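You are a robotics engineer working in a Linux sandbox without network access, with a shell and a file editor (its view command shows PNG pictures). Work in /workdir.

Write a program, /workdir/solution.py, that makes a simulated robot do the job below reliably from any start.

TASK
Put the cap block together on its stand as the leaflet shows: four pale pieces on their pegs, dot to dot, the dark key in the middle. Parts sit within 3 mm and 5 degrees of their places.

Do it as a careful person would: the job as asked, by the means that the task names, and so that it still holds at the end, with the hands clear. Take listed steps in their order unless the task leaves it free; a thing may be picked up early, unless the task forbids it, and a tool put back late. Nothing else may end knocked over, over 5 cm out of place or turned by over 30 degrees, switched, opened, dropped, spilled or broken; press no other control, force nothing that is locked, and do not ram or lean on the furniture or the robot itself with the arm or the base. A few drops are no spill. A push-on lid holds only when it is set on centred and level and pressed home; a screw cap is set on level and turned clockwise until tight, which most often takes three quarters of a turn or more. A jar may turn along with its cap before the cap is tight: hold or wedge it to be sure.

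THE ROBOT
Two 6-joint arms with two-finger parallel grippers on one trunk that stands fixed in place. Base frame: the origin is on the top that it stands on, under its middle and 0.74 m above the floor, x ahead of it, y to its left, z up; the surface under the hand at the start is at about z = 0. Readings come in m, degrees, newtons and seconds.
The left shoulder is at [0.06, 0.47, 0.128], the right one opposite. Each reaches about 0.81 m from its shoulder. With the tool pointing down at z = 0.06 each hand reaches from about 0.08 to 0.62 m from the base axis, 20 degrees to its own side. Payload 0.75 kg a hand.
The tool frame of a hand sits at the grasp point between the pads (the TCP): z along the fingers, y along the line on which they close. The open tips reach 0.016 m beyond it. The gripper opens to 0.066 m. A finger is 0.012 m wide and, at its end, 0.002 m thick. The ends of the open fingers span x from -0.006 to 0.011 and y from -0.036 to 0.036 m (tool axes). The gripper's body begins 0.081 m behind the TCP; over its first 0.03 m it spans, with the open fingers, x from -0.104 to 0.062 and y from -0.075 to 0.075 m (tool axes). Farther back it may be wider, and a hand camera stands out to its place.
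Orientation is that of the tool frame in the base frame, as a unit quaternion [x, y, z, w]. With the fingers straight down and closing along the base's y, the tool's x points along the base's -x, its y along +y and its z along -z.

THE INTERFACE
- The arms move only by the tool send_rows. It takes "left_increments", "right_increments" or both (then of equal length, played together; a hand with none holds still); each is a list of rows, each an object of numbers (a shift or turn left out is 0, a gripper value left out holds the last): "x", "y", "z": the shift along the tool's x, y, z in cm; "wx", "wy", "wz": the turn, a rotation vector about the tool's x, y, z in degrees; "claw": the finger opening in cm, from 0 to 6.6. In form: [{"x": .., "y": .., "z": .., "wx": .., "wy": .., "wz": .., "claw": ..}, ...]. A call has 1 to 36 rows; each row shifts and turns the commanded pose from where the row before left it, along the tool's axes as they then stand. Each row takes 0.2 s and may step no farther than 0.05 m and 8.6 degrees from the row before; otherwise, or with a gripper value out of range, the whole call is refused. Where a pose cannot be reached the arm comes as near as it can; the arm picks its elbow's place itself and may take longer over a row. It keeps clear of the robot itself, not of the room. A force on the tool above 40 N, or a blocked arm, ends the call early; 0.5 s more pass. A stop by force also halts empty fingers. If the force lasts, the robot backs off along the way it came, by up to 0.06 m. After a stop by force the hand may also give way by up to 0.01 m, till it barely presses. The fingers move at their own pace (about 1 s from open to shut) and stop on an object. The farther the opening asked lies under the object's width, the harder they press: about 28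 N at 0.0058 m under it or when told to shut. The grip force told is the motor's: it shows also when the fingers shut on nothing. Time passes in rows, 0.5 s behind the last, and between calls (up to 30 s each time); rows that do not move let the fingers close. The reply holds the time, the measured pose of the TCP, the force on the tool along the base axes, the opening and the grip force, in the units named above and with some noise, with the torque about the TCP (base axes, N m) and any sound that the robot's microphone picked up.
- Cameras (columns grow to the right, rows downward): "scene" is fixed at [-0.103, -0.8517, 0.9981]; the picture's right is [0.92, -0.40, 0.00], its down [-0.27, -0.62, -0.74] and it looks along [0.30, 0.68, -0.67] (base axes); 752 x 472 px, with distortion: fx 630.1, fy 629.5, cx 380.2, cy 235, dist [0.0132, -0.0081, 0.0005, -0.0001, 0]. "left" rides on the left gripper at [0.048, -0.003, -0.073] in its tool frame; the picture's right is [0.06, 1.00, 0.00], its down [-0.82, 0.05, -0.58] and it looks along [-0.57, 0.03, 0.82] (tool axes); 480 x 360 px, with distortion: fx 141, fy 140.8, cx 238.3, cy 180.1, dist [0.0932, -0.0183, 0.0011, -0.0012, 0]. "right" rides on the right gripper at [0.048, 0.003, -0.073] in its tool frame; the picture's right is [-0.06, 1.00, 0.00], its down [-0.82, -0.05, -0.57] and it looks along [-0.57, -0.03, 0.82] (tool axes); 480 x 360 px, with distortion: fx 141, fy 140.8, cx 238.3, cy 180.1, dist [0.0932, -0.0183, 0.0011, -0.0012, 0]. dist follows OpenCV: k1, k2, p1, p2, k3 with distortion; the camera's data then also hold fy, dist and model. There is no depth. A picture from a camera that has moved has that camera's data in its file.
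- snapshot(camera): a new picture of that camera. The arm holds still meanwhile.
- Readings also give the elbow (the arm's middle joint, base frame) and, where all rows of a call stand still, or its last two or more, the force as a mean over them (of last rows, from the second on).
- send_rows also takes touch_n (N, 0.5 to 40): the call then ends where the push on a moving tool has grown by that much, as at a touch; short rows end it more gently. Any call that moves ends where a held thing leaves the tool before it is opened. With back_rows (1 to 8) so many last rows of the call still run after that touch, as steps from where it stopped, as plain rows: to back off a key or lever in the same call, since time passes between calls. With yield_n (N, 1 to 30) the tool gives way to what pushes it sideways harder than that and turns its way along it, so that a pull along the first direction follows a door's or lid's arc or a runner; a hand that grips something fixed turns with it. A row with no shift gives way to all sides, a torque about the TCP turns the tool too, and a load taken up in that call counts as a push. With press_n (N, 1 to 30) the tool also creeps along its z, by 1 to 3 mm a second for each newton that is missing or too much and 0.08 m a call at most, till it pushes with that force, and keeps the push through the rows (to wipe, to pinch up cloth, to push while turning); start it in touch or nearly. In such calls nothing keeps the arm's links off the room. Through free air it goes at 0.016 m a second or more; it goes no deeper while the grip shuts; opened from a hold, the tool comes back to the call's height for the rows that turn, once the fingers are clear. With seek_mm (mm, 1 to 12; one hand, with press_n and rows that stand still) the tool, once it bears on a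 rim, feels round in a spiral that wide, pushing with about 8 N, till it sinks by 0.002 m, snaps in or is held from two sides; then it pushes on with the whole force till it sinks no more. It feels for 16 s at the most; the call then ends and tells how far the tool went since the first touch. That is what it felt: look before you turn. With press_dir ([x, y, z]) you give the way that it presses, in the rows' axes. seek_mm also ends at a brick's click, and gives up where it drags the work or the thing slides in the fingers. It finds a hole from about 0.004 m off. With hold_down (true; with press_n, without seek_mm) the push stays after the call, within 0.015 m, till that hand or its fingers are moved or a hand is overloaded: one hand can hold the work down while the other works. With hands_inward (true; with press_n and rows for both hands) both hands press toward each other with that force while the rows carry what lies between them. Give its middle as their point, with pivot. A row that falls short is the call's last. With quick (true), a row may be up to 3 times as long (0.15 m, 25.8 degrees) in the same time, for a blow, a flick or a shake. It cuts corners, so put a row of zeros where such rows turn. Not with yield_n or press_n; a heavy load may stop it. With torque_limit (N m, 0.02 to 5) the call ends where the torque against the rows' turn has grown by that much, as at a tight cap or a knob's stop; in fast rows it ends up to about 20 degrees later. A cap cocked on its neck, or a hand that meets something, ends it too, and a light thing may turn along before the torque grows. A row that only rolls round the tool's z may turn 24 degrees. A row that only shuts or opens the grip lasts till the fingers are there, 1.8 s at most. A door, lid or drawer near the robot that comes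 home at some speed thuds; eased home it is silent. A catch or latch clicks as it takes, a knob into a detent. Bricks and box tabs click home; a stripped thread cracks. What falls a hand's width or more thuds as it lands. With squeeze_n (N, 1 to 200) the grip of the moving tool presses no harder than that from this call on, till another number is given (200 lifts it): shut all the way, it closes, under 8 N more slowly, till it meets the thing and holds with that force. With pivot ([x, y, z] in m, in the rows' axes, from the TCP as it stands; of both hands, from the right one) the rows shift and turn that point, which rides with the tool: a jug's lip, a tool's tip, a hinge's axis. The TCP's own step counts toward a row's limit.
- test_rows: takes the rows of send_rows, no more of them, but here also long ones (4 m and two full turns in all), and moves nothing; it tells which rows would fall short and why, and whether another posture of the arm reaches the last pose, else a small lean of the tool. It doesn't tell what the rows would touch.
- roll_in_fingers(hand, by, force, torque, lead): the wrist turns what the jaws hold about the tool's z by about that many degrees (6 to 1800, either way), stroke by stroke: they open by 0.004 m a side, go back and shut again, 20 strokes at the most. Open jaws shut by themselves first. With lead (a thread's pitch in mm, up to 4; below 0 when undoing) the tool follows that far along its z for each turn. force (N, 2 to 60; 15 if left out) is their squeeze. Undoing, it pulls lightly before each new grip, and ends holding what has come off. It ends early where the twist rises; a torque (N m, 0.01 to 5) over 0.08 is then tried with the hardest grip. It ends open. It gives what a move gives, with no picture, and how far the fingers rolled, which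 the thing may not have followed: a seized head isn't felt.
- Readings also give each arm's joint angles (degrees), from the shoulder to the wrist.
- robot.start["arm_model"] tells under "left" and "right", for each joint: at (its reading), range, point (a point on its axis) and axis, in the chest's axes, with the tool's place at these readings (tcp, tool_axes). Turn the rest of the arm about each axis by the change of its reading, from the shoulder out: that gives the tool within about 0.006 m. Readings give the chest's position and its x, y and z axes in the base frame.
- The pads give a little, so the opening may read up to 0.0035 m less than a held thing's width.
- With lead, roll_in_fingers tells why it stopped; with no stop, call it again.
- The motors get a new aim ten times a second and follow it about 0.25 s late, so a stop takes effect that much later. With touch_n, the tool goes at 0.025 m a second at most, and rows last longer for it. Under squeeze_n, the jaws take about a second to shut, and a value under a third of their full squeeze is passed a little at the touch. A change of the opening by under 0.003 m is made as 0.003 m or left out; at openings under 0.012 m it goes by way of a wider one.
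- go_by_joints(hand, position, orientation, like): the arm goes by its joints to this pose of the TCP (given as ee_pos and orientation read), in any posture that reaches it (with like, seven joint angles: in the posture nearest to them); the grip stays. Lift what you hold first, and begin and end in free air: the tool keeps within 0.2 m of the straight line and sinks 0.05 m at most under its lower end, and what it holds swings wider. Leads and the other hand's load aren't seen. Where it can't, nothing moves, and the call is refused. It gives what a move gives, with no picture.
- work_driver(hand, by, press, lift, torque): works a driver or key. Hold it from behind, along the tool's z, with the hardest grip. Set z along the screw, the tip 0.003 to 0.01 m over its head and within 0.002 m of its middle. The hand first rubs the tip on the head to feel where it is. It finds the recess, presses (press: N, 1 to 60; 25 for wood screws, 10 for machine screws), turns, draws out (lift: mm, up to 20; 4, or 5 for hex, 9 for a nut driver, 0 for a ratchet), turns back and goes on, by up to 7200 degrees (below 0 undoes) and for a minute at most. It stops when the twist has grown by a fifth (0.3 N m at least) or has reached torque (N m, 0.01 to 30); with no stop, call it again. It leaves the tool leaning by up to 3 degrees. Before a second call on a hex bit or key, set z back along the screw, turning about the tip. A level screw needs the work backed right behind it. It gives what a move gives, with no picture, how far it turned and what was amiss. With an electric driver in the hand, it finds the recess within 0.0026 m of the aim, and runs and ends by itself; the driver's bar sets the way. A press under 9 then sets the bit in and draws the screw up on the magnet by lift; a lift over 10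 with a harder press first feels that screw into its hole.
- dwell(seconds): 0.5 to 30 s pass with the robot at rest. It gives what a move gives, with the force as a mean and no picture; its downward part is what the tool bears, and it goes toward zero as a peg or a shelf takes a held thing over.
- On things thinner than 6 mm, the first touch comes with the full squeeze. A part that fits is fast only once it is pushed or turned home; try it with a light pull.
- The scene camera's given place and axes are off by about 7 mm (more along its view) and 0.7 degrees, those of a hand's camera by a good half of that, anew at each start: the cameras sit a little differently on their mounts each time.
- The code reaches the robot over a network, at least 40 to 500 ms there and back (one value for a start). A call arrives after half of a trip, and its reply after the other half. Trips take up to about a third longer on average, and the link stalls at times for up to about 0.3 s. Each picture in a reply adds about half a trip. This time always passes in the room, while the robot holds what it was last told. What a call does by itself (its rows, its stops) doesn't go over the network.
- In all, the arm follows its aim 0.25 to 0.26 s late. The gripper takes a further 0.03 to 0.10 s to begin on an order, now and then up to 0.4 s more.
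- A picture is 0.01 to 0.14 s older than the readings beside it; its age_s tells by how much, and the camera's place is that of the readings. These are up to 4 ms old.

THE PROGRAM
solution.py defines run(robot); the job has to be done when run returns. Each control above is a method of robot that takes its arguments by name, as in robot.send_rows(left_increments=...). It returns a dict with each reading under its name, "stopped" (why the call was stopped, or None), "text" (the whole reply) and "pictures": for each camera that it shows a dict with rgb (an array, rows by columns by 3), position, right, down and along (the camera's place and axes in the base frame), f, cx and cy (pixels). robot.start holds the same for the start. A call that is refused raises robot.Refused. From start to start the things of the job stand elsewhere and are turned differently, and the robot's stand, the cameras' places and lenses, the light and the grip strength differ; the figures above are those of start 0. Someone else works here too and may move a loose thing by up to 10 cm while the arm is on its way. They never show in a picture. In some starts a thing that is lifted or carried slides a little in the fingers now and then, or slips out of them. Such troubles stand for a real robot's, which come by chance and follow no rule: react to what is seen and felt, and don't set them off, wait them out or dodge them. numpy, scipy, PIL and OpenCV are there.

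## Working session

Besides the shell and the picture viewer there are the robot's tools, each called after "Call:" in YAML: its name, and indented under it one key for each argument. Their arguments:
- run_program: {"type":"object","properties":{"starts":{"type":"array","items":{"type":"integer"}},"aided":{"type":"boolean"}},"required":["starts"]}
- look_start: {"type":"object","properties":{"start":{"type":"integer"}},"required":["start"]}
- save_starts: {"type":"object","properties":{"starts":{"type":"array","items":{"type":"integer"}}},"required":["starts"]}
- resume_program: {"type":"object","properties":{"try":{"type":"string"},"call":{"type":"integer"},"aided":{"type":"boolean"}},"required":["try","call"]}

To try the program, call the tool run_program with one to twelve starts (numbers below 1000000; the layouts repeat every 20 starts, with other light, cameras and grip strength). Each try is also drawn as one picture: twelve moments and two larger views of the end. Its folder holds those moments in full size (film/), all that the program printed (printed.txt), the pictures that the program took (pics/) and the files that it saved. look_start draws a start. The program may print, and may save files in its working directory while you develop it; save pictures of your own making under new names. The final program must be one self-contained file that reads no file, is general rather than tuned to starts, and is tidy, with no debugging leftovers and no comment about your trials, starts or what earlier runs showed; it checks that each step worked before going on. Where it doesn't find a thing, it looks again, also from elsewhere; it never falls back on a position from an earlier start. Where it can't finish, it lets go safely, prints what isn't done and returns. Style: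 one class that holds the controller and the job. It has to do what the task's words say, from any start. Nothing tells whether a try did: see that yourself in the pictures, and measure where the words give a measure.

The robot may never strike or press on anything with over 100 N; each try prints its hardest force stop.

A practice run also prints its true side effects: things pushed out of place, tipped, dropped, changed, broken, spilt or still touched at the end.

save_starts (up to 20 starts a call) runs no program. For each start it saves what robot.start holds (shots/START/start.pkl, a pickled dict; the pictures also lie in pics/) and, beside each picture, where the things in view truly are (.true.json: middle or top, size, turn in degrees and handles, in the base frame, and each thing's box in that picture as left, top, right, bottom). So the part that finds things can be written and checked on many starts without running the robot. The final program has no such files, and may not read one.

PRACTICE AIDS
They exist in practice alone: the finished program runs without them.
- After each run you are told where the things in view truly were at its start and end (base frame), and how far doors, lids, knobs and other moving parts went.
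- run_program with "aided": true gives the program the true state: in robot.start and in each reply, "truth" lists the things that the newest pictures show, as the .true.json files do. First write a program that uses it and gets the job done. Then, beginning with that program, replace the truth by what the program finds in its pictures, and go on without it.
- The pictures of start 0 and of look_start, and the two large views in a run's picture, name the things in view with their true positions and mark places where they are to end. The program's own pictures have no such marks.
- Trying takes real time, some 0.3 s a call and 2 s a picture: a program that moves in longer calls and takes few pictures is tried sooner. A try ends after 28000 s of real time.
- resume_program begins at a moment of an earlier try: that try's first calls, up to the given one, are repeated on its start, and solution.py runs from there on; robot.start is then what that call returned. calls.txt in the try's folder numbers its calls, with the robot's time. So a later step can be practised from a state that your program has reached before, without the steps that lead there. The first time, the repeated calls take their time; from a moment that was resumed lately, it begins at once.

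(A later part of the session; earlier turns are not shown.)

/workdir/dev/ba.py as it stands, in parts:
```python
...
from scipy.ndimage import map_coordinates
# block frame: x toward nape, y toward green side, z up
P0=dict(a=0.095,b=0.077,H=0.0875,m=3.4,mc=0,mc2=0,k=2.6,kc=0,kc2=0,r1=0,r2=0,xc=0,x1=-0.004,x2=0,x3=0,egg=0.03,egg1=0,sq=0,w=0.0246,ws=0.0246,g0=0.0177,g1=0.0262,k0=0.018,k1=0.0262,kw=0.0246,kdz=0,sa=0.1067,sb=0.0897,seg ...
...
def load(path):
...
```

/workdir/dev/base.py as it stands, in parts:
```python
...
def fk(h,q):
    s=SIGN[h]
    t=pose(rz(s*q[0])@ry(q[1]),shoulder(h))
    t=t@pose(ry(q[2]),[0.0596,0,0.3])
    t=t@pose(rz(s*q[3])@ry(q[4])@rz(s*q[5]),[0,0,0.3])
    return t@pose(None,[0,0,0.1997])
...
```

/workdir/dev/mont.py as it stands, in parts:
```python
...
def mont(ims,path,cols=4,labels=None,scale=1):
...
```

```bash
cd /workdir; cat dev/ba2.py; cat dev/ba3.py; cat dev/explore2.py
```

```text
from ba import *
import sys
def contour(c,Vc,step=3):
    ok=Vc[:,2]>0.01
    if not ok.all(): return None
    n=Vc[:,:2]/Vc[:,2:]; idx=cv2.convexHull(n.astype(np.float32),returnPoints=False)[:,0]
    a=n[idx]; b=np.roll(a,-1,0); ln=np.linalg.norm(b-a,axis=1); cum=np.r_[0,np.cumsum(ln)]
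    s=np.arange(0,cum[-1],step/c.f[0])[:1500]; k=np.searchsorted(cum,s,'right')-1; t=(s-cum[k])/ln[k]
    u=a[k]+(b-a)[k]*t[:,None]; d=(b-a)[k]/ln[k,None]; nr=np.c_[d[:,1],-d[:,0]]
    if ((u-n.mean(0))*nr).sum()<0: nr=-nr
    ia,ib=idx[k],np.roll(idx,-1)[k]; za,zb=Vc[ia,2],Vc[ib,2]; w=t/zb/((1-t)/za+t/zb)
    keep=np.linalg.norm(u,axis=1)<(2.0 if c.f[0]<200 else 1.2)
    return u[keep],nr[keep],ia[keep],ib[keep],w[keep]
def planes(V):
    return np.unique(np.round(ConvexHull(V).equations,5),axis=0)
def hidden(P,eye,eq,grow=0.002):
    d=P-eye; a=eq[:,:3]@eye+eq[:,3]-grow; b=d@eq[:,:3].T
    with np.errstate(all='ignore'): t=-a/b
    t0=np.where(b<0,t,-np.inf).max(1); t1=np.where(b>0,t,np.inf).min(1)
    return (t0<t1)&(t0<1)&(t1>0)
def samp(im,uv):
    return cv2.remap(im,uv[...,0].astype(np.float32),uv[...,1].astype(np.float32),cv2.INTER_LINEAR,borderMode=cv2.BORDER_REPLICATE)
def prep(e,fm):
    c=Cam(e['pic']); pale,dark,f=classes(c.rgb)
    g=f.mean(2); warm=np.abs(f[...,0]-f[...,2])/(f[...,0]+f[...,2])
    tab=np.median(g[:150][(warm<0.1)[:150]]) if c.f[0]<200 else 70
    c.mask={'pale':pale.astype(np.float32),'key':dark.astype(np.float32),'stand':((g>100)&(warm<0.09)).astype(np.float32)}
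    c.fm=fm.astype(np.float32) if fm is not None else np.zeros(c.rgb.shape[:2],np.float32)
    c.img=c.rgb.astype(np.float32)
    return c
def measure(c,T,nm,S,EQ,poses,R):
    M=inv(T)@poses[nm]; Vc=apply(M,S[nm]); o=contour(c,Vc)
    if o is None or len(o[0])<5: return None
    u,nr,ia,ib,w=o
    one=np.ones((len(u),1)); p=c.px(np.c_[u,one]); tg=c.px(np.c_[u+1e-4*np.c_[-nr[:,1],nr[:,0]],one])-p
    tg/=np.linalg.norm(tg,axis=1,keepdims=True); pn=np.c_[tg[:,1],-tg[:,0]]
    sc=((c.px(np.c_[u+1e-4*nr,one])-p)*pn).sum(1)/1e-4
    H,W=c.rgb.shape[:2]
    ok=(p[:,0]>5)&(p[:,0]<W-6)&(p[:,1]>5)&(p[:,1]<H-6)
    Pw=apply(poses[nm],S[nm][ia]*(1-w[:,None])+S[nm][ib]*w[:,None])
    for k in poses:
        if k!=nm:
            I=inv(poses[k]); ok&=~hidden(apply(I,Pw),apply(I,T[:3,3]),EQ[k])
    cls='key' if nm=='key' else 'stand' if nm=='stand' else 'pale'
    ts=np.arange(-R-3,R+3.01,0.5); L=p[:,None]+pn[:,None]*ts[None,:,None]
    m=samp(c.mask[cls],L); fm=samp(c.fm,L)
    cs=np.c_[np.zeros(len(m)),np.cumsum(m,1)]; j=np.arange(6,len(ts)-6)
    sco=(cs[:,j]-cs[:,j-6]-(cs[:,j+7]-cs[:,j+1]))/6
    best=np.argmax(sco-0.25*np.abs(ts[j])/R,1); r=np.arange(len(m))
    ok&=sco[r,best]>0.5; t=ts[j][best]
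    ok&=samp(c.fm,(p+pn*t[:,None])[:,None])[:,0]<0.1
    if R<=4:
        tt=np.arange(-3.5,3.51,0.25)
        for it in range(2):
            L=(p+pn*t[:,None])[:,None]+pn[:,None]*tt[None,:,None]; col=samp(c.img,L)
            ci=col[:,2:7].mean(1); co=col[:,-7:-2].mean(1); dv=ci-co
            g=-((col[:,2:]-col[:,:-2])*dv[:,None]).sum(2); g[:,:3]=0; g[:,-3:]=0
            g=np.maximum(g-0.3*g.max(1,keepdims=True),0)
            t=t+(g*tt[1:-1]).sum(1)/(g.sum(1)+1e-9)
        ok&=np.linalg.norm(dv,axis=1)>30
    if ok.sum()<3: return None
    return dict(nm=nm,n=nr[ok],d=((u*nr).sum(1)+t/sc)[ok],sc=sc[ok],ia=ia[ok],ib=ib[ok],w=w[ok],px=(p+pn*t[:,None])[ok])
def resid(ob,M,V):
    P=apply(M,V[ob['ia']]*(1-ob['w'][:,None])+V[ob['ib']]*ob['w'][:,None])
    return ((P[:,:2]*ob['n']).sum(1)/P[:,2]-ob['d'])*ob['sc']
def dT(x): return pose(rot(x[:3]),x[3:])
def fitcam(c,T,T0,S,EQ,poses,Rs,names=None):
    for R in Rs:
        obs=[o for o in(measure(c,T,nm,S,EQ,poses,R) for nm in (names or poses)) if o]
        if not obs: return T,[]
        def f(x):
            Tn=T@dT(x); I=inv(Tn); D=inv(T0)@Tn
            return np.concatenate([resid(o,I@poses[o['nm']],S[o['nm']]) for o in obs]+[rotvec(D[:3,:3])/0.08*R/3,D[:3,3]/0.01*R/3])
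        T=T@dT(least_squares(f,np.zeros(6),loss='cauchy',f_scale=max(R/4,0.5),x_scale=[1,1,1,.2,.2,.2],max_nfev=15).x)
    return T,obs
def eqs(S):
    return {k:planes(V if k!='stand' else np.r_[V,V-[0,0,0.012]]) for k,V in S.items()}
def fingermasks(L):
    fm={}
    for h in SIGN:
        A=np.array([e['pic']['rgb'].mean(2) for e in L if e.get('h')==h])
        m=(np.percentile(A,85,axis=0)<85); m[:140]=0
        m=cv2.morphologyEx(m.astype(np.uint8),cv2.MORPH_OPEN,np.ones((3,3)))
        fm[h]=cv2.dilate(m,np.ones((7,7)))
    return fm
if __name__=='__main__':
    S=shapes(P0); EQ=eqs(S); out=[]
    for path,st in(('../runs/004_start8/log.pkl',[0.29,-0.088]),('../runs/004_start1/log.pkl',None)):
        L,objs=load(path); fm=fingermasks(L)
        poses={k:objpose(S,k,*v) for k,v in objs.items()}
        c=prep(L[0],None); T,_=fitcam(c,c.T,c.T,S,EQ,poses,[10,6,4,3])
        print('scene',np.degrees(rotvec((inv(c.T)@T)[:3,:3])),T[:3,3]-c.T[:3,3])
        if st is None: st=[0.33,0.0]
        poses['stand']=pose(None,st+[0.05]); Ts=T
        for R in [25,15,10,6,4,3]:
            o=measure(c,T,'stand',S,EQ,poses,R)
            x=least_squares(lambda x:resid(o,inv(T)@poses['stand']@pose(None,[x[0],x[1],0]),S['stand']),[0,0],loss='cauchy',f_scale=R/3).x
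            poses['stand']=poses['stand']@pose(None,[x[0],x[1],0])
        print(poses['stand'][:3,3])
        ims=[draw(c,T,S,poses,1)]; Ts=[T]
        for i,e in enumerate(L[1:],1):
            c=prep(e,fm[e['h']]); T,obs=fitcam(c,c.T,c.T,S,EQ,poses,[30,30,20,15,10,6,4,3]); Ts.append(T)
            r=np.concatenate([resid(o,inv(T)@poses[o['nm']],S[o['nm']]) for o in obs])
            Tt=read_pose(e['r'],e['h']); D=inv(Tt)@T@inv(c.T)@Tt
            print(i,e['h'],len(r),np.median(np.abs(r)).round(2),np.degrees(rotvec(D[:3,:3])).round(1),(Tt[:3,:3]@D[:3,3]*1000).round(1))
            if i%6==1: ims.append(draw(c,T,S,poses,1))
        out.append((path,poses,Ts))
    mont(ims,'../v/a.png',3)
    pickle.dump(out,open('ba_init.pkl','wb'))
from ba2 import *
import os
import scipy.sparse as sp, scipy.sparse.linalg as spl
init=pickle.load(open('ba_init.pkl','rb'))
p=dict(P0)
p2,init=pickle.load(open('ba_res.pkl','rb'))
if 'egg' in p2: p.update(p2)
p.update(eval(os.environ.get('SET','{}')))
free=[k for k in p if k not in ['N']+os.environ.get('FIX','').split()]
views=[];runs=[]
for ri,(path,poses,Ts) in enumerate(init):
    L,objs=load(path); fm=fingermasks(L); runs.append(dict(poses=poses,objs=objs,path=path))
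    for e,T in zip(L,Ts): views.append(dict(c=prep(e,fm.get(e.get('h'))),T=T,ri=ri,e=e))
names=['brow','nape','green','black','key','stand']
def res(v,T,S,poses,p):
    I=inv(T); out=[]
    for o in v['obs']:
        W=poses[o['nm']]
        if o['nm']=='stand': W=W.copy(); W[2,3]=p['sz']
        out.append(resid(o,I@W,S[o['nm']])+p[{'stand':'biass','key':'biask'}.get(o['nm'],'bias')])
    return np.concatenate(out)
def mv(W,x): return W@pose(rz(x[2]),[x[0],x[1],0])
def prior(S,run):
    out=[]
    for nm,(c,yaw) in run['objs'].items():
        V=S[nm]; mid=(V.min(0)+V.max(0))/2; W=run['poses'][nm]
        out+=list((apply(W,mid)-c)[:2]/0.0001)+[rotvec(W[:3,:3]@rz(-yaw))[2]/0.002]
    return np.array(out)
for it in range(int(sys.argv[1])):
    S=shapes(p); EQ=eqs(S)
    for v in views:
        v['obs']=[o for o in(measure(v['c'],v['T'],nm,S,EQ,runs[v['ri']]['poses'],6 if it<int(sys.argv[2]) else 3) for nm in names) if o]
    nf=len(free); n0=nf+18*len(runs); N=n0+6*len(views); Hs=np.zeros((N,N)); g=np.zeros(N)
    Sp=[]
    for k in free:
        q=dict(p); h=1e-5; q[k]+=h; Sp.append((q,shapes(q),h))
    allr=[]
    for vi,v in enumerate(views):
        ps=runs[v['ri']]['poses']; r=res(v,v['T'],S,ps,p); J=[]; allr.append(r); v['r']=r
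        for q,Sq,h in Sp: J.append((res(v,v['T'],Sq,ps,q)-r)/h)
        for nm in names:
            for d in np.eye(3)*1e-5: J.append((res(v,v['T'],S,{**ps,nm:mv(ps[nm],d)},p)-r)/1e-5)
        for d in np.eye(6)*1e-5: J.append((res(v,v['T']@dT(d),S,ps,p)-r)/1e-5)
        J=np.array(J).T; w=1/(1+(r/(1.0 if it<int(sys.argv[2]) else 0.35))**2)
        ix=np.r_[np.arange(nf),nf+18*v['ri']+np.arange(18),n0+6*vi+np.arange(6)]
        Hs[np.ix_(ix,ix)]+=J.T@(J*w[:,None]); g[ix]+=J.T@(w*r)
    for ri,run in enumerate(runs):
        r=prior(S,run); J=[(prior(Sq,run)-r)/h for q,Sq,h in Sp]
        for nm in names:
            for d in np.eye(3)*1e-5: J.append((prior(S,{**run,'poses':{**run['poses'],nm:mv(run['poses'][nm],d)}})-r)/1e-5)
        J=np.array(J).T; ix=np.r_[np.arange(nf),nf+18*ri+np.arange(18)]
        Hs[np.ix_(ix,ix)]+=J.T@J; g[ix]+=J.T@r
    x=-np.linalg.solve(Hs+np.diag(np.diag(Hs))*1e-6+np.eye(N)*0.3,g)
    for i,k in enumerate(free): p[k]+=x[i]
    for ri,run in enumerate(runs):
        for j,nm in enumerate(names): run['poses'][nm]=mv(run['poses'][nm],x[nf+18*ri+3*j:][:3])
        run['poses']['stand'][2,3]=p['sz']
    for vi,v in enumerate(views): v['T']=v['T']@dT(x[n0+6*vi:][:6])
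    a=np.concatenate(allr); print(it,len(a),np.median(abs(a)),np.mean(abs(a)>1))
print({k:round(float(v),5) for k,v in p.items()})
S=shapes(p)
for k,V in S.items(): print(k,V.min(0),V.max(0),np.ptp(V,axis=0))
for run in runs: print(prior(S,run).round(1), run['poses']['stand'][:2,3],np.degrees(rotvec(run['poses']['stand'][:3,:3])))
by={}
for v in views:
    k=0
    for o in v['obs']:
        n=len(o['d']); V=S[o['nm']]; P=V[o['ia']]*(1-o['w'][:,None])+V[o['ib']]*o['w'][:,None]
        z=apply(inv(v['T'])@runs[v['ri']]['poses'][o['nm']],P)[:,2]
        by.setdefault(o['nm'],[]).append(np.c_[P,v['r'][k:k+n],v['r'][k:k+n]/o['sc']*z]); k+=n
by={k:np.concatenate(v) for k,v in by.items()}
for k,v in by.items(): print(k,len(v),np.median(abs(v[:,3])))
pickle.dump(by,open('ba_by.pkl','wb'))
pickle.dump((p,[(r['path'],r['poses'],[v['T'] for v in views if v['ri']==i]) for i,r in enumerate(runs)]),open('ba_res.pkl','wb'))
import pickle
CAL={'left':(np.radians([-0.67,-0.36,0.35,2.21,-1.12,1.31]),np.array([-2.2,2.2,-0.2])/1e3),'right':(np.radians([0.56,0.08,-0.16,-1.74,-0.99,1.13]),np.array([-3.4,1.6,-1.4])/1e3)}
def q7(q): return [float(x) for x in np.insert(np.degrees(q),2,0)]
def run(robot):
    log=[]; cmd={}; last={}
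    def toread(h,T): return ik(h,pose(None,-CAL[h][1])@T)-CAL[h][0]
    def true(h,r): return pose(None,CAL[h][1])@fk(h,ik(h,read_pose(r,h))+CAL[h][0])
    def rec(tag,h,r):
        last['r']=r; log.append(dict(tag=tag,h=h,r=r,cmd=cmd[h].copy()))
        print(tag,h,r['stopped'],true(h,r)[:3,3],r[h+'_grip_width'],r[h+'_grasp_force'],r[h+'_wrist_force'],np.degrees(ik(h,cmd[h])-read_q(r,h)).round(2))
    def go(h,T):
        q=toread(h,T); cmd[h]=T=fk(h,q)
        rec('go',h,robot.go_by_joints(hand=h,position=[float(x) for x in T[:3,3]],orientation=[float(x) for x in Rotation.from_matrix(T[:3,:3]).as_quat()],like=q7(q)))
    def rows(h,T,n,**kw):
        D=inv(cmd[h])@T; r=rotvec(D[:3,:3]); out=[]
        for i in range(n):
            p=rot(r*i/n).T@D[:3,3]/n*100; w=np.degrees(r/n)
            out.append(dict(zip(['x','y','z','wx','wy','wz'],map(float,np.r_[p,w]))))
        cmd[h]=T; rec('rows',h,robot.send_rows(**{h+'_increments':out},**kw))
    def line(h,T,n): rows(h,fk(h,toread(h,T)),n)
    def claw(h,c,**kw): rec('claw',h,robot.send_rows(**{h+'_increments':[dict(claw=c)]+[{}]*2},**kw))
    def snap(h,tag): log.append(dict(tag=tag,h=h,r=last['r'],pic=robot.snapshot(camera=h)['pictures'][h]))
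    def look(h,c,d,direction,up=(0,0,1)):
        z=np.array(direction,float); z/=np.linalg.norm(z); x=np.array(up,float); x=x-z*(x@z); x/=np.linalg.norm(x)
        R=np.c_[x,np.cross(z,x),z]; T=pose(R,np.array(c)-R@np.array([0.03,0,d-0.073]))
        go(h,T); rec('dwell',h,robot.dwell(seconds=0.5)); snap(h,'look')
    go('right',pose(DOWN,[0.3,-0.47,0.3]))
    # finger shape
    for yaw in (0,-np.pi/2):
        go('left',pose(rz(yaw)@DOWN,[0.3,0.1,0.2]))
        look('right',[0.3,0.1,0.25],0.2,[0.0,1,0.1],up=(0,0,-1) if 0 else (0,0,1))
    go('right',pose(DOWN,[0.3,-0.4,0.3]))
    R=rz(np.radians(39))@DOWN; c=np.array([0.398,0.182,0])
    go('left',pose(R,c+[0,0,0.14])); snap('left','pre')
    line('left',pose(R,c+[0,0,0.055]),10); snap('left','at')
    claw('left',0); snap('left','grip')
    line('left',pose(R,c+[0,0,0.2]),12); snap('left','up')
    go('left',pose(DOWN,[0.28,0.1,0.22])); snap('left','over')
    Rh=rx(np.radians(-70))@DOWN
    go('left',pose(Rh,[0.28,0.08,0.25])); snap('left','tilt')
    b=np.array([0.28,0.08,0.25])+Rh[:,2]*0.055
    for d,di in((0.13,[0,1,0.1]),(0.115,[0.25,1,0.35]),(0.115,[0.3,1,-0.1])): look('right',b,d,di)
    go('right',pose(DOWN,[0.3,-0.4,0.3]))
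    go('left',pose(R,c+[0,0,0.16]))
    # fine motion test
    rng=np.random.default_rng(0)
    for ax in (2,0,1):
        for s in (1,1,1,1,-1,-1,-1,-1,-1,-1,1,1):
            d=np.zeros(3); d[ax]=0.002*s
            rows('left',pose(None,d)@cmd['left'],1)
    line('left',pose(R,c+[0,0,0.058]),10); claw('left',6.6); line('left',pose(R,c+[0,0,0.16]),10)
    pickle.dump(dict(log=log),open('log.pkl','wb'))
```

View /workdir/start0/pics/000_scene.png

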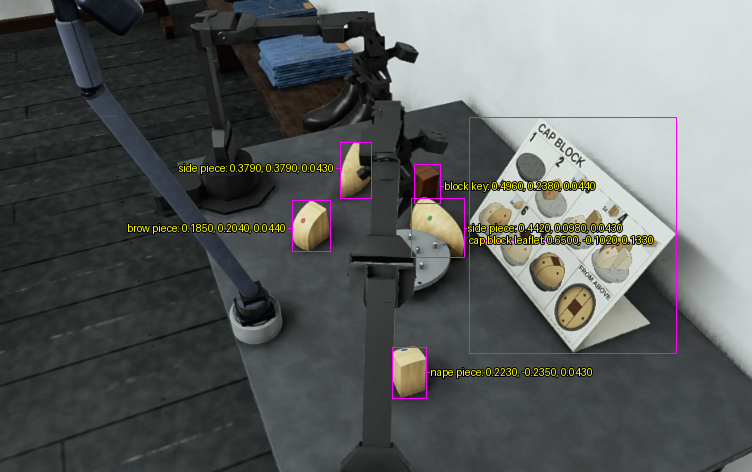

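```bash
cd /workdir/dev; cat mont.py; cat > t2.py <<'E'
from ba import *
L=pickle.load(open('../runs/005_start1/log.pkl','rb'))['log']
ims=[e['pic']['rgb'] for e in L if 'pic' in e and e['tag'] in('pre','at','grip','over')]
L=pickle.load(open('../runs/004_start8/log.pkl','rb'))['log']
ims+=[L[i]['pic']['rgb'] for i in (1,10)]
mont(ims,'../v/a.png',3)
print([ (i,e.get('tag'),e.get('h')) for i,e in enumerate(L)])
print(L[1]['pic'].keys(), L[1]['r'].keys())
print(L[1]['r']['text'])
E
python3 t2.py; cat ../shots/3/pics/000_scene.true.json | head -c 1500
```

```text
import cv2,numpy as np
def mont(ims,path,cols=4,labels=None,scale=1):
    ims=[cv2.resize(i,None,fx=scale,fy=scale,interpolation=cv2.INTER_AREA if scale<1 else cv2.INTER_CUBIC) if scale!=1 else i for i in ims]
    h=max(i.shape[0] for i in ims); w=max(i.shape[1] for i in ims)
    W=np.zeros((h*((len(ims)+cols-1)//cols),w*cols,3),np.uint8)
    for k,i in enumerate(ims):
        if i.ndim==2: i=np.dstack([i]*3)
        y,x=(k//cols)*h,(k%cols)*w
        W[y:y+i.shape[0],x:x+i.shape[1]]=i
        if labels: cv2.putText(W,str(labels[k]),(x+4,y+18),0,0.6,(255,255,0),2)
    cv2.imwrite(path,W[...,::-1])
[(0, 'scene', None), (1, 'stand', 'left'), (2, 'stand', 'left'), (3, 'stand', 'left'), (4, 'stand', 'left'), (5, 'stand', 'left'), (6, 'stand', 'left'), (7, 'stand', 'left'), (8, 'stand', 'left'), (9, 'stand', 'left'), (10, 'brow piece', 'left'), (11, 'brow piece', 'left'), (12, 'brow piece', 'left'), (13, 'brow piece', 'left'), (14, 'brow piece', 'left'), (15, 'brow piece', 'left'), (16, 'brow piece', 'left'), (17, 'side piece', 'left'), (18, 'side piece', 'left'), (19, 'side piece', 'left'), (20, 'side piece', 'left'), (21, 'side piece', 'left'), (22, 'side piece', 'left'), (23, 'side piece', 'left'), (24, 'block key',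 'left'), (25, 'block key', 'left'), (26, 'block key', 'left'), (27, 'block key', 'left'), (28, 'block key', 'left'), (29, 'block key', 'left'), (30, 'block key', 'left'), (31, 'stand', 'right'), (32, 'stand', 'right'), (33, 'stand', 'right'), (34, 'stand', 'right'), (35, 'stand', 'right'), (36, 'stand', 'right'), (37, 'stand', 'right'), (38, 'stand', 'right'), (39, 'stand', 'right'), (40, 'nape piece', 'right'), (41, 'nape piece', 'right'), (42, 'nape piece', 'right'), (43, 'nape piece', 'right'), (44, 'nape piece', 'right'), (45, 'nape piece', 'right'), (46, 'nape piece', 'right'), (47, 'side piece', 'right'), (48, 'side piece', 'right'), (49, 'side piece', 'right'), (50, 'side piece', 'right'), (51, 'side piece', 'right'), (52, 'side piece', 'right'), (53, 'side piece', 'right')]
dict_keys(['position', 'right', 'down', 'along', 'f', 'cx', 'cy', 'fy', 'dist', 'model', 'age_s', 'rgb']) dict_keys(['stopped', 'text', 'time_s', 'left_ee_pos', 'left_orientation', 'left_wrist_force', 'left_mean force', 'left_moment', 'left_grip_width', 'left_grasp_force', 'left_joint angles', 'left_elbow', 'right_ee_pos', 'right_orientation', 'right_wrist_force', 'right_mean force', 'right_moment', 'right_grip_width', 'right_grasp_force', 'right_joint angles', 'right_elbow', 'chest position', 'chest axes', 'truth', 'pictures'])
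time_s: 7.1
left_ee_pos: [0.3889, 0.0642, 0.1381]
left_orientation: [-0.2, 0.937, -0.106, -0.265]
left_wrist_force: [-5.2, 4.3, -0.7]
left_mean force: [-5.07, 4.14, -0.86]
left_moment: [0.08, 0.05, -0.06]
left_grip_width: 0.0661
left_grasp_force: 0.0
left_joint angles: [39.4, 41.5, 0.0, 50.1, 31.9, 97.7, 65.2]
left_elbow: [0.2481, 0.3161, 0.3131]
right_ee_pos: [0.3032, -0.4695, 0.2966]
right_orientation: [-0.002, 1.0, 0.002, -0.008]
right_wrist_force: [2.8, 0.0, 1.2]
right_mean force: [3.03, 0.06, 1.62]
right_moment: [0.01, -0.09, 0.04]
right_grip_width: 0.0661
right_grasp_force: 0.0
right_joint angles: [-0.1, -19.9, 0.0, 97.2, 0.2, 103.6, -0.2]
right_elbow: [0.014, -0.47, 0.43]
chest position: [0.0001, -0.0, 0.1278]
chest axes: [[1.0, 0.0, 0.0], [0.0, 1.0, 0.0], [0.0, 0.0, 1.0]]
{"time_s": 0.0, "things": [{"name": "brow piece", "centre": [0.275, 0.205, 0.044], "size": [0.049, 0.079, 0.087], "yaw": -105.0, "tilt": 0, "foot_top_z": [0.0, 0.087], "box": [360, 264, 395, 312]}, {"name": "nape piece", "centre": [0.319, -0.18, 0.043], "size": [0.049, 0.078, 0.086], "yaw": -20.0, "tilt": 0, "foot_top_z": [0.0, 0.086]}, {"name": "side piece", "centre": [0.458, -0.086, 0.043], "size": [0.054, 0.183, 0.087], "yaw": -7.0, "tilt": 0, "foot_top_z": [0.0, 0.087], "box": [339, 192, 378, 236]}, {"name": "side piece", "centre": [0.413, 0.277, 0.043], "size": [0.054, 0.183, 0.087], "yaw": 176.0, "tilt": 0, "foot_top_z": [0.0, 0.087], "box": [284, 263, 333, 320]}, {"name": "block key", "centre": [0.426, 0.114, 0.044], "size": [0.049, 0.052, 0.088], "yaw": -99.0, "tilt": 0, "foot_top_z": [0.0, 0.088], "box": [327, 232, 354, 271]}, {"name": "cap block leaflet", "centre": [0.672, 0.122, 0.133], "size": [0.42, 0.193, 0.265], "yaw": -93.0, "tilt": 0, "foot_top_z": [0.0, 0.265], "box": [180, 125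, 332, 296]}]}
```

View /workdir/v/a.png

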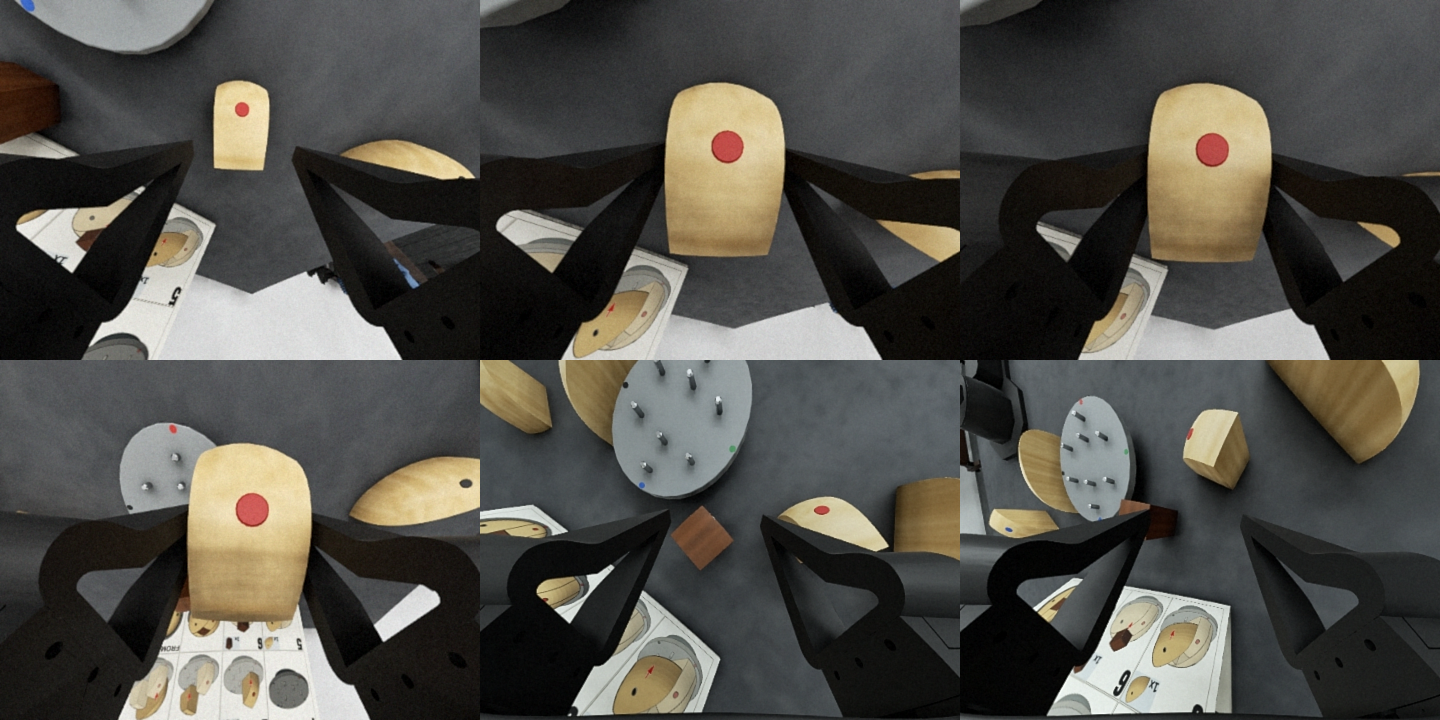

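```bash
mkdir -p /workdir/src; cd /workdir/src; cat > a_head.py <<'E'
"""Puts the cap block together: brow, nape, both sides and then the key.

One Kalman filter holds the arms' calibration and the poses of the stand and the pieces. Every
picture corrects it, by matching the outlines of the known shapes. All pieces are described in
the frame of the finished block (origin in the middle of the stand's top, x toward the nape, y
toward the green dot), so a piece is home when its frame coincides with the stand's.
"""
from itertools import product
from types import SimpleNamespace

import cv2
import numpy as np
from scipy.spatial import ConvexHull
from scipy.spatial.transform import Rotation

DEG = np.pi / 180
PIECES = ("brow", "nape", "green side", "black side", "key")
THINGS = ("stand",) + PIECES
SIDE = {"left": 1, "right": -1}

# The block and its stand (m).
HEIGHT = 0.08732
HALF_WIDTH = 0.0246
SLOT_FOOT, SLOT_SLOPE = 0.0182, 0.0985
STAND_TOP = 0.0488
PEG_TOP = 0.016

# The arms.
JOINT_RANGE = DEG * np.array([[-170, 170], [-98, 66], [24, 172], [-170, 170], [8, 122], [-170, 170]])
UPPER_ARM, FOREARM, HAND_LENGTH = np.array([0.0596, 0, 0.3]), 0.3, 0.1997
OPEN = 0.066
DOWN = np.diag([-1.0, 1.0, -1.0])

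# Six filter states belong to each of these: a hand's joint offsets, or a frame's turn and shift.
STATES = ([hand + part for hand in SIDE for part in ("", " base", " camera")]
          + ["scene camera"] + list(THINGS))
SLOT = {name: slice(6 * i, 6 * i + 6) for i, name in enumerate(STATES)}


def turn(x=0.0, y=0.0, z=0.0):
    return cv2.Rodrigues(np.array([x, y, z], float))[0]


def turn_vector(matrix):
    return Rotation.from_matrix(matrix[:3, :3]).as_rotvec()


def pose(rotation=np.eye(3), position=(0, 0, 0)):
    result = np.eye(4)
    result[:3, :3], result[:3, 3] = rotation, position
    return result


def shift(x=0.0, y=0.0, z=0.0):
    return pose(position=(x, y, z))


def invert(frame):
    return pose(frame[:3, :3].T, -frame[:3, :3].T @ frame[:3, 3])


def apply(frame, points):
    return np.asarray(points) @ frame[:3, :3].T + frame[:3, 3]


def unit(vectors):
    return vectors / np.maximum(np.linalg.norm(vectors, axis=-1, keepdims=True), 1e-12)


def spread(degrees, millimetres):
    """Variances of a frame's turn and shift."""
    return np.diag(np.r_[np.ones(3) * degrees * DEG, np.ones(3) * millimetres / 1000] ** 2)


def arm_frames(hand, joints):
    """Tool pose at these joint angles, and the twist that each joint gives."""
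    swivel = np.array([0.0, 0.0, -SIDE[hand]])
    hinge = np.array([0.0, 1.0, 0.0])
    links = ((0.06, 0.47 * SIDE[hand], 0.128), 0, UPPER_ARM, (0, 0, FOREARM), 0, 0)
    frame, twists = np.eye(4), []
    for link, axis, angle in zip(links, (swivel, hinge, hinge, swivel, hinge, swivel), joints):
        frame = frame @ pose(turn(*axis * angle), link)
        axis = frame[:3, :3] @ axis
        twists.append(np.r_[axis, np.cross(frame[:3, 3], axis)])
    return frame @ shift(z=HAND_LENGTH), np.array(twists).T


def arm_joints(hand, tool):
    """Joint angles for a tool pose; out of reach, the elbow comes out straight."""
    wrist = apply(tool, (0, 0, -HAND_LENGTH)) - (0.06, 0.47 * SIDE[hand], 0.128)
    upper, crook = np.linalg.norm(UPPER_ARM), np.arctan2(UPPER_ARM[0], UPPER_ARM[2])
    bend = np.arccos(np.clip((wrist @ wrist - upper ** 2 - FOREARM ** 2) / (2 * upper * FOREARM), -1, 1))
    waist = np.arctan2(wrist[1], wrist[0])
    shoulder = (np.arctan2(np.hypot(*wrist[:2]), wrist[2]) - crook
                - np.arctan2(FOREARM * np.sin(bend), upper + FOREARM * np.cos(bend)))
    rest = (turn(z=waist) @ turn(y=shoulder + bend + crook)).T @ tool[:3, :3]
    sign = -SIDE[hand]
    return np.array([sign * waist, shoulder, bend + crook, sign * np.arctan2(rest[1, 2], rest[0, 2]),
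                     np.arccos(np.clip(rest[2, 2], -1, 1)), sign * np.arctan2(rest[2, 1], -rest[2, 0])])


def cut(points, plane):
    """Corners of a convex body's part behind the plane (normal, offset)."""
    triangles = ConvexHull(points).simplices
    height = points @ plane[:3] + plane[3]
    a, b = triangles.ravel(), np.roll(triangles, 1, axis=1).ravel()
    a, b = a[height[a] * height[b] < 0], b[height[a] * height[b] < 0]
    share = (height[a] / (height[a] - height[b]))[:, None]
    points = np.r_[points[height <= 0], points[a] + share * (points[b] - points[a])]
    return points[ConvexHull(points).vertices]


def solid(corners, normals=np.empty((0, 3))):
    """Planes that enclose these points closely."""
    directions = [d for d in product((-1, -0.4, 0, 0.4, 1), repeat=3) if np.abs(d).max() == 1]
    normals = unit(np.r_[directions, normals])
    return np.c_[normals, -(corners @ normals.T).max(0)]


def distance(planes, points):
    """Lower bound of each point's distance from a solid; negative inside."""
    return (points @ planes[:, :3].T + planes[:, 3]).max(-1)


def ring(a, b, z=0.0, count=32):
    angles = np.arange(count) * 2 * np.pi / count
    return np.c_[a * np.cos(angles), b * np.sin(angles), np.full(count, z)]


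def dot(colour, centre, normal, radius):
    normal = unit(np.array(normal, float))
    across = np.linalg.svd(normal[None])[2][1:]
    return SimpleNamespace(colour=colour, centre=np.array(centre), normal=normal, radius=radius,
                           corners=centre + ring(radius, radius)[:, :2] @ across)


def make_shapes():
    """The stand's top and the five pieces, which are cut from one dome."""
    level, angle = np.meshgrid(np.sin(np.linspace(0, np.pi / 2, 24)), np.arange(96) * np.pi / 48)
    radius = (1 - level ** 3.539) ** (1 / 2.566)
    dome = np.stack([0.09532 * radius * np.cos(angle) - 0.00612 * level - 0.00037 * level ** 2,
                     0.07797 * radius * np.sin(angle) * (1 + 0.0434 * np.cos(angle)),
                     HEIGHT * level], -1).reshape(-1, 3)
    strip = [(0, 1, 0, -HALF_WIDTH), (0, -1, 0, -HALF_WIDTH)]
    cuts = {"brow": strip + [(1, 0, SLOT_SLOPE, SLOT_FOOT)],
            "nape": strip + [(-1, 0, SLOT_SLOPE, SLOT_FOOT)],
            "green side": [(0, -1, 0, HALF_WIDTH)],
            "black side": [(0, 1, 0, HALF_WIDTH)],
            "key": strip + [(s, 0, -SLOT_SLOPE, 0.0003 - SLOT_FOOT) for s in (1, -1)]}
    dots = {"brow": [dot("red", (-0.0777, 0, 0.0709), (-0.7, 0, 0.72), 0.006)],
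            "nape": [dot("blue", (0.0679, 0, 0.071), (0.65, 0, 0.76), 0.006)],
            "green side": [dot("green", (-0.0053, 0.05925, 0.0712), (0, 0.74, 0.67), 0.006)],
            "black side": [dot("black", (-0.0053, -0.05925, 0.0712), (0, -0.74, 0.67), 0.006)],
            "key": []}
    top = ring(0.10665, 0.08965)
    shapes = {"stand": SimpleNamespace(
        corners=top, centre=np.zeros(3), paint="grey", planes=solid(np.r_[top, top - (0, 0, 0.012)]),
        dots=[dot(colour, (x, y, 0.0005), (0, 0, 1), 0.0045) for colour, x, y in
              (("red", -0.1016, 0), ("blue", 0.1016, 0), ("green", 0, 0.0847), ("black", 0, -0.0847))])}
    for name in PIECES:
        corners, planes = dome, np.array(cuts[name], float)
        for plane in planes:
            corners = cut(corners, plane)
        planes = solid(corners, planes[:, :3])
        low, high = corners.min(0), corners.max(0)
        grid = np.array(list(product(*(np.linspace(a, b, int((b - a) / 0.015) + 2) for a, b in zip(low, high)))))
        skin = np.r_[corners[np.unique((corners @ planes[:, :3].T).argmax(0))],
                     grid[np.abs(distance(planes, grid) + 0.002) < 0.003]]
        shapes[name] = SimpleNamespace(corners=corners, centre=(low + high) / 2, planes=planes, skin=skin,
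                                       paint="dark" if name == "key" else "pale", dots=dots[name])
    return shapes


def camera_pose(picture):
    u, _, vt = np.linalg.svd(np.array([picture["right"], picture["down"], picture["along"]], float).T)
    return pose(u @ vt, picture["position"])


def make_view(camera, picture):
    """A picture with its lens, balanced colours and a mask for each paint."""
    rgb = np.asarray(picture["rgb"], np.float32)
    smooth = cv2.GaussianBlur(rgb, (0, 0), 0.7) + 4
    total = smooth.sum(2)
    lit = (total > 90) & (total < 700)
    smooth /= 3 * np.median(smooth[lit] / total[lit, None], axis=0)
    red, green, blue = cv2.split(smooth)
    warmth, hue = (red - blue) / (red + blue), (green - blue) / np.maximum(red - blue, 1)
    masks = {"pale": (warmth > 0.07) & (hue > 0.5) & (hue < 1.05) & (red > 45),
             "dark": (warmth > 0.14) & (hue > 0.05) & (hue <= 0.5) & (red > 20),
             "grey": (np.abs(warmth) < 0.09) & (green > 100)}
    lens = np.array([[picture["f"], 0, picture["cx"]], [0, picture.get("fy", picture["f"]), picture["cy"]],
                     [0, 0, 1]], float)
    return SimpleNamespace(camera=camera, rgb=rgb, balanced=smooth, lens=lens, f=lens[0, 0],
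                           distortion=np.array(picture.get("dist", np.zeros(5)), float),
                           field=1.2 * np.hypot(*lens[:2, 2]) / lens[0, 0],
                           masks={paint: mask.astype(np.float32) for paint, mask in masks.items()},
                           covered=np.zeros(total.shape, np.float32))


def to_pixels(view, rays):
    """Pixels of rays given as (x / z, y / z); rays far outside the field are drawn in to its rim."""
    rays = rays * np.minimum(1, view.field / np.maximum(np.linalg.norm(rays, axis=-1, keepdims=True), 1e-9))
    x, y = rays[..., 0], rays[..., 1]
    k1, k2, p1, p2, k3 = view.distortion
    r2 = x * x + y * y
    gain = 1 + r2 * (k1 + r2 * (k2 + r2 * k3))
    bent = np.stack([x * gain + 2 * p1 * x * y + p2 * (r2 + 2 * x * x),
                     y * gain + 2 * p2 * x * y + p1 * (r2 + 2 * y * y)], -1)
    return bent * np.diag(view.lens)[:2] + view.lens[:2, 2]


def to_ray(view, pixel):
    ray = cv2.undistortPoints(np.array([[pixel]], float), view.lens, view.distortion)
    return np.r_[ray.ravel(), 1]


def sample(image, pixels):
    pixels = pixels.astype(np.float32).reshape(len(pixels), -1, 2)
    return cv2.remap(image, pixels, None, cv2.INTER_LINEAR, borderMode=cv2.BORDER_REPLICATE)


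def outline(view, corners):
    """Evenly spaced points on the outline of a convex body, given in the camera's frame."""
    corners = corners[corners[:, 2] > 0.01]
    if len(corners) < 3:
        return None
    rays = corners[:, :2] / corners[:, 2:]
    first = cv2.convexHull(rays.astype(np.float32), returnPoints=False)[:, 0]
    second = np.roll(first, -1)
    sides = rays[second] - rays[first]
    ends = np.r_[0, np.cumsum(np.linalg.norm(sides, axis=1))]
    along = np.linspace(0, ends[-1], int(np.clip(ends[-1] * view.f / 3, 12, 400)), endpoint=False)
    side = np.searchsorted(ends, along, "right") - 1
    share = ((along - ends[side]) / np.maximum(np.diff(ends)[side], 1e-12))[:, None]
    a, b = corners[first[side]], corners[second[side]]
    near, far = (1 - share) / a[:, 2:], share / b[:, 2:]
    points = (a * near + b * far) / (near + far)
    rays, tangents = points[:, :2] / points[:, 2:], unit(sides[side])
    normals = tangents[:, ::-1] * (1, -1)
    pixels = to_pixels(view, rays)
    outward = unit(to_pixels(view, rays + 1e-4 * tangents) - pixels)[:, ::-1] * (1, -1)
    scale = ((to_pixels(view, rays + 1e-4 * normals) - pixels) * outward).sum(1) / 1e-4
    inside = ((pixels > 4) & (pixels < np.array(view.covered.shape[::-1]) - 5)).all(1)
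    return SimpleNamespace(points=points, rays=rays, normals=normals, pixels=pixels, outward=outward,
                           scale=scale, inside=inside)


def find_edges(view, mask, pixels, outward, reach):
    """How far outward of each pixel the mask ends, and whether it does so within reach."""
    steps = np.arange(-reach - 3, reach + 3.01, 0.5)
    sums = np.cumsum(sample(mask, pixels[:, None] + outward[:, None] * steps[:, None]), axis=1)
    sums = np.pad(sums, ((0, 0), (1, 0)))
    at = np.arange(6, len(steps) - 6)
    drop = (sums[:, at] - sums[:, at - 6] - sums[:, at + 7] + sums[:, at + 1]) / 6
    best = (drop - 0.25 * np.abs(steps[at]) / reach).argmax(1)
    offsets, found = steps[at][best], drop[np.arange(len(best)), best] > 0.5
    if reach <= 4:
        steps = np.arange(-3.5, 3.51, 0.25)
        for _ in range(2):
            colours = sample(view.rgb, pixels[:, None] + outward[:, None] * (offsets[:, None] + steps)[..., None])
            contrast = colours[:, 2:7].mean(1) - colours[:, -7:-2].mean(1)
            slope = ((colours[:, 3:-5] - colours[:, 5:-3]) * contrast[:, None]).sum(2)
            slope = np.maximum(slope - 0.3 * slope.max(1, keepdims=True), 0)
            offsets = offsets + slope @ steps[4:-4] / (slope.sum(1) + 1e-9)
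        found &= np.linalg.norm(contrast, axis=1) > 20
    return offsets, found


def entry_depth(planes, eye, points, margin):
    """Where the rays from the eye enter a solid, in units of each point's distance; inf if they miss."""
    height = planes[:, :3] @ eye + planes[:, 3] - margin
    rate = (points - eye) @ planes[:, :3].T
    depth = -height / np.where(rate == 0, 1e-12, rate)
    enter, leave = np.where(rate < 0, depth, -np.inf).max(1), np.where(rate >= 0, depth, np.inf).min(1)
    return np.where((enter < leave) & (leave > 0), enter, np.inf)
E
cat > ../dev/t3.py <<'E'
import sys,time; sys.path.insert(0,'../src')
from a_head import *
import base,pickle
t=time.time(); S=make_shapes(); print(time.time()-t)
for k,s in S.items(): print(k,s.corners.shape,s.corners.min(0),s.corners.max(0),s.planes.shape,getattr(s,'skin',np.zeros(1)).shape)
for k in PIECES[:4]:
    d=S[k].dots[0]; eq=ConvexHull(S[k].corners).equations; h=eq[:,:3]@d.centre+eq[:,3]; o=np.argsort(-h)[:8]; print(k,h[o[0]],unit(eq[o,:3].mean(0)))
q=np.array([.3,.2,1.2,.3,1.1,.5])
for h in SIDE:
    T,J=arm_frames(h,q); print(abs(T-base.fk(h,q)).max(),arm_joints(h,T))
L=pickle.load(open('../runs/004_start8/log.pkl','rb'))['log']
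print({k:v for k,v in L[1]['pic'].items() if k!='rgb'}); print({k:v for k,v in L[1]['r'].items() if k.startswith('left')})
st=pickle.load(open('../shots/3/start.pkl','rb')); print(st.keys()); print(st['left_orientation'],st['pictures'].keys())
E
cd ../dev; python3 t3.py
```

```text
0.1906604766845703
stand (32, 3) [-0.1066 -0.0896  0.    ] [0.1066 0.0896 0.    ] (98, 4) (1,)
brow (411, 3) [-0.0966 -0.0246  0.    ] [-0.0182  0.0246  0.0868] (101, 4) (125, 3)
nape (326, 3) [ 0.0182 -0.0246  0.    ] [0.0953 0.0246 0.0856] (101, 4) (113, 3)
green side (806, 3) [-0.0913  0.0246  0.    ] [0.0908 0.078  0.086 ] (99, 4) (177, 3)
black side (806, 3) [-0.0913 -0.078   0.    ] [ 0.0908 -0.0246  0.086 ] (99, 4) (178, 3)
key (320, 3) [-0.0265 -0.0246  0.    ] [0.0263 0.0246 0.0873] (102, 4) (73, 3)
brow -0.0008858861932609097 [-0.6161  0.      0.7877]
nape -0.00040757866766732986 [ 0.5723 -0.      0.82  ]
green side -0.0005891546991516339 [-0.0237  0.67    0.742 ]
black side -0.0005891546991516339 [-0.0237 -0.67    0.742 ]
1.1102230246251565e-16 [0.3 0.2 1.2 0.3 1.1 0.5]
1.1102230246251565e-16 [0.3 0.2 1.2 0.3 1.1 0.5]
{'position': array([0.3864, 0.0688, 0.225 ]), 'right': array([-0.478 ,  0.8763, -0.0606]), 'down': array([0.8762, 0.4805, 0.038 ]), 'along': array([ 0.0625, -0.035 , -0.9975]), 'f': 141.0, 'cx': 238.3, 'cy': 180.1, 'fy': 140.8, 'dist': array([ 0.0932, -0.0183,  0.0011, -0.0012,  0.    ]), 'model': 'radial', 'age_s': 0.048}
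{'left_ee_pos': [0.3889, 0.0642, 0.1381], 'left_orientation': [-0.2, 0.937, -0.106, -0.265], 'left_wrist_force': [-5.2, 4.3, -0.7], 'left_mean force': [-5.07, 4.14, -0.86], 'left_moment': [0.08, 0.05, -0.06], 'left_grip_width': 0.0661, 'left_grasp_force': 0.0, 'left_joint angles': [39.4, 41.5, 0.0, 50.1, 31.9, 97.7, 65.2], 'left_elbow': [0.2481, 0.3161, 0.3131]}
dict_keys(['stopped', 'text', 'time_s', 'left_ee_pos', 'left_orientation', 'left_wrist_force', 'left_moment', 'left_grip_width', 'left_grasp_force', 'left_joint angles', 'left_elbow', 'right_ee_pos', 'right_orientation', 'right_wrist_force', 'right_moment', 'right_grip_width', 'right_grasp_force', 'right_joint angles', 'right_elbow', 'chest position', 'chest axes', 'pictures', 'arm_model'])
[0.002, 1.0, 0.005, -0.004] dict_keys(['scene', 'right', 'left'])
```

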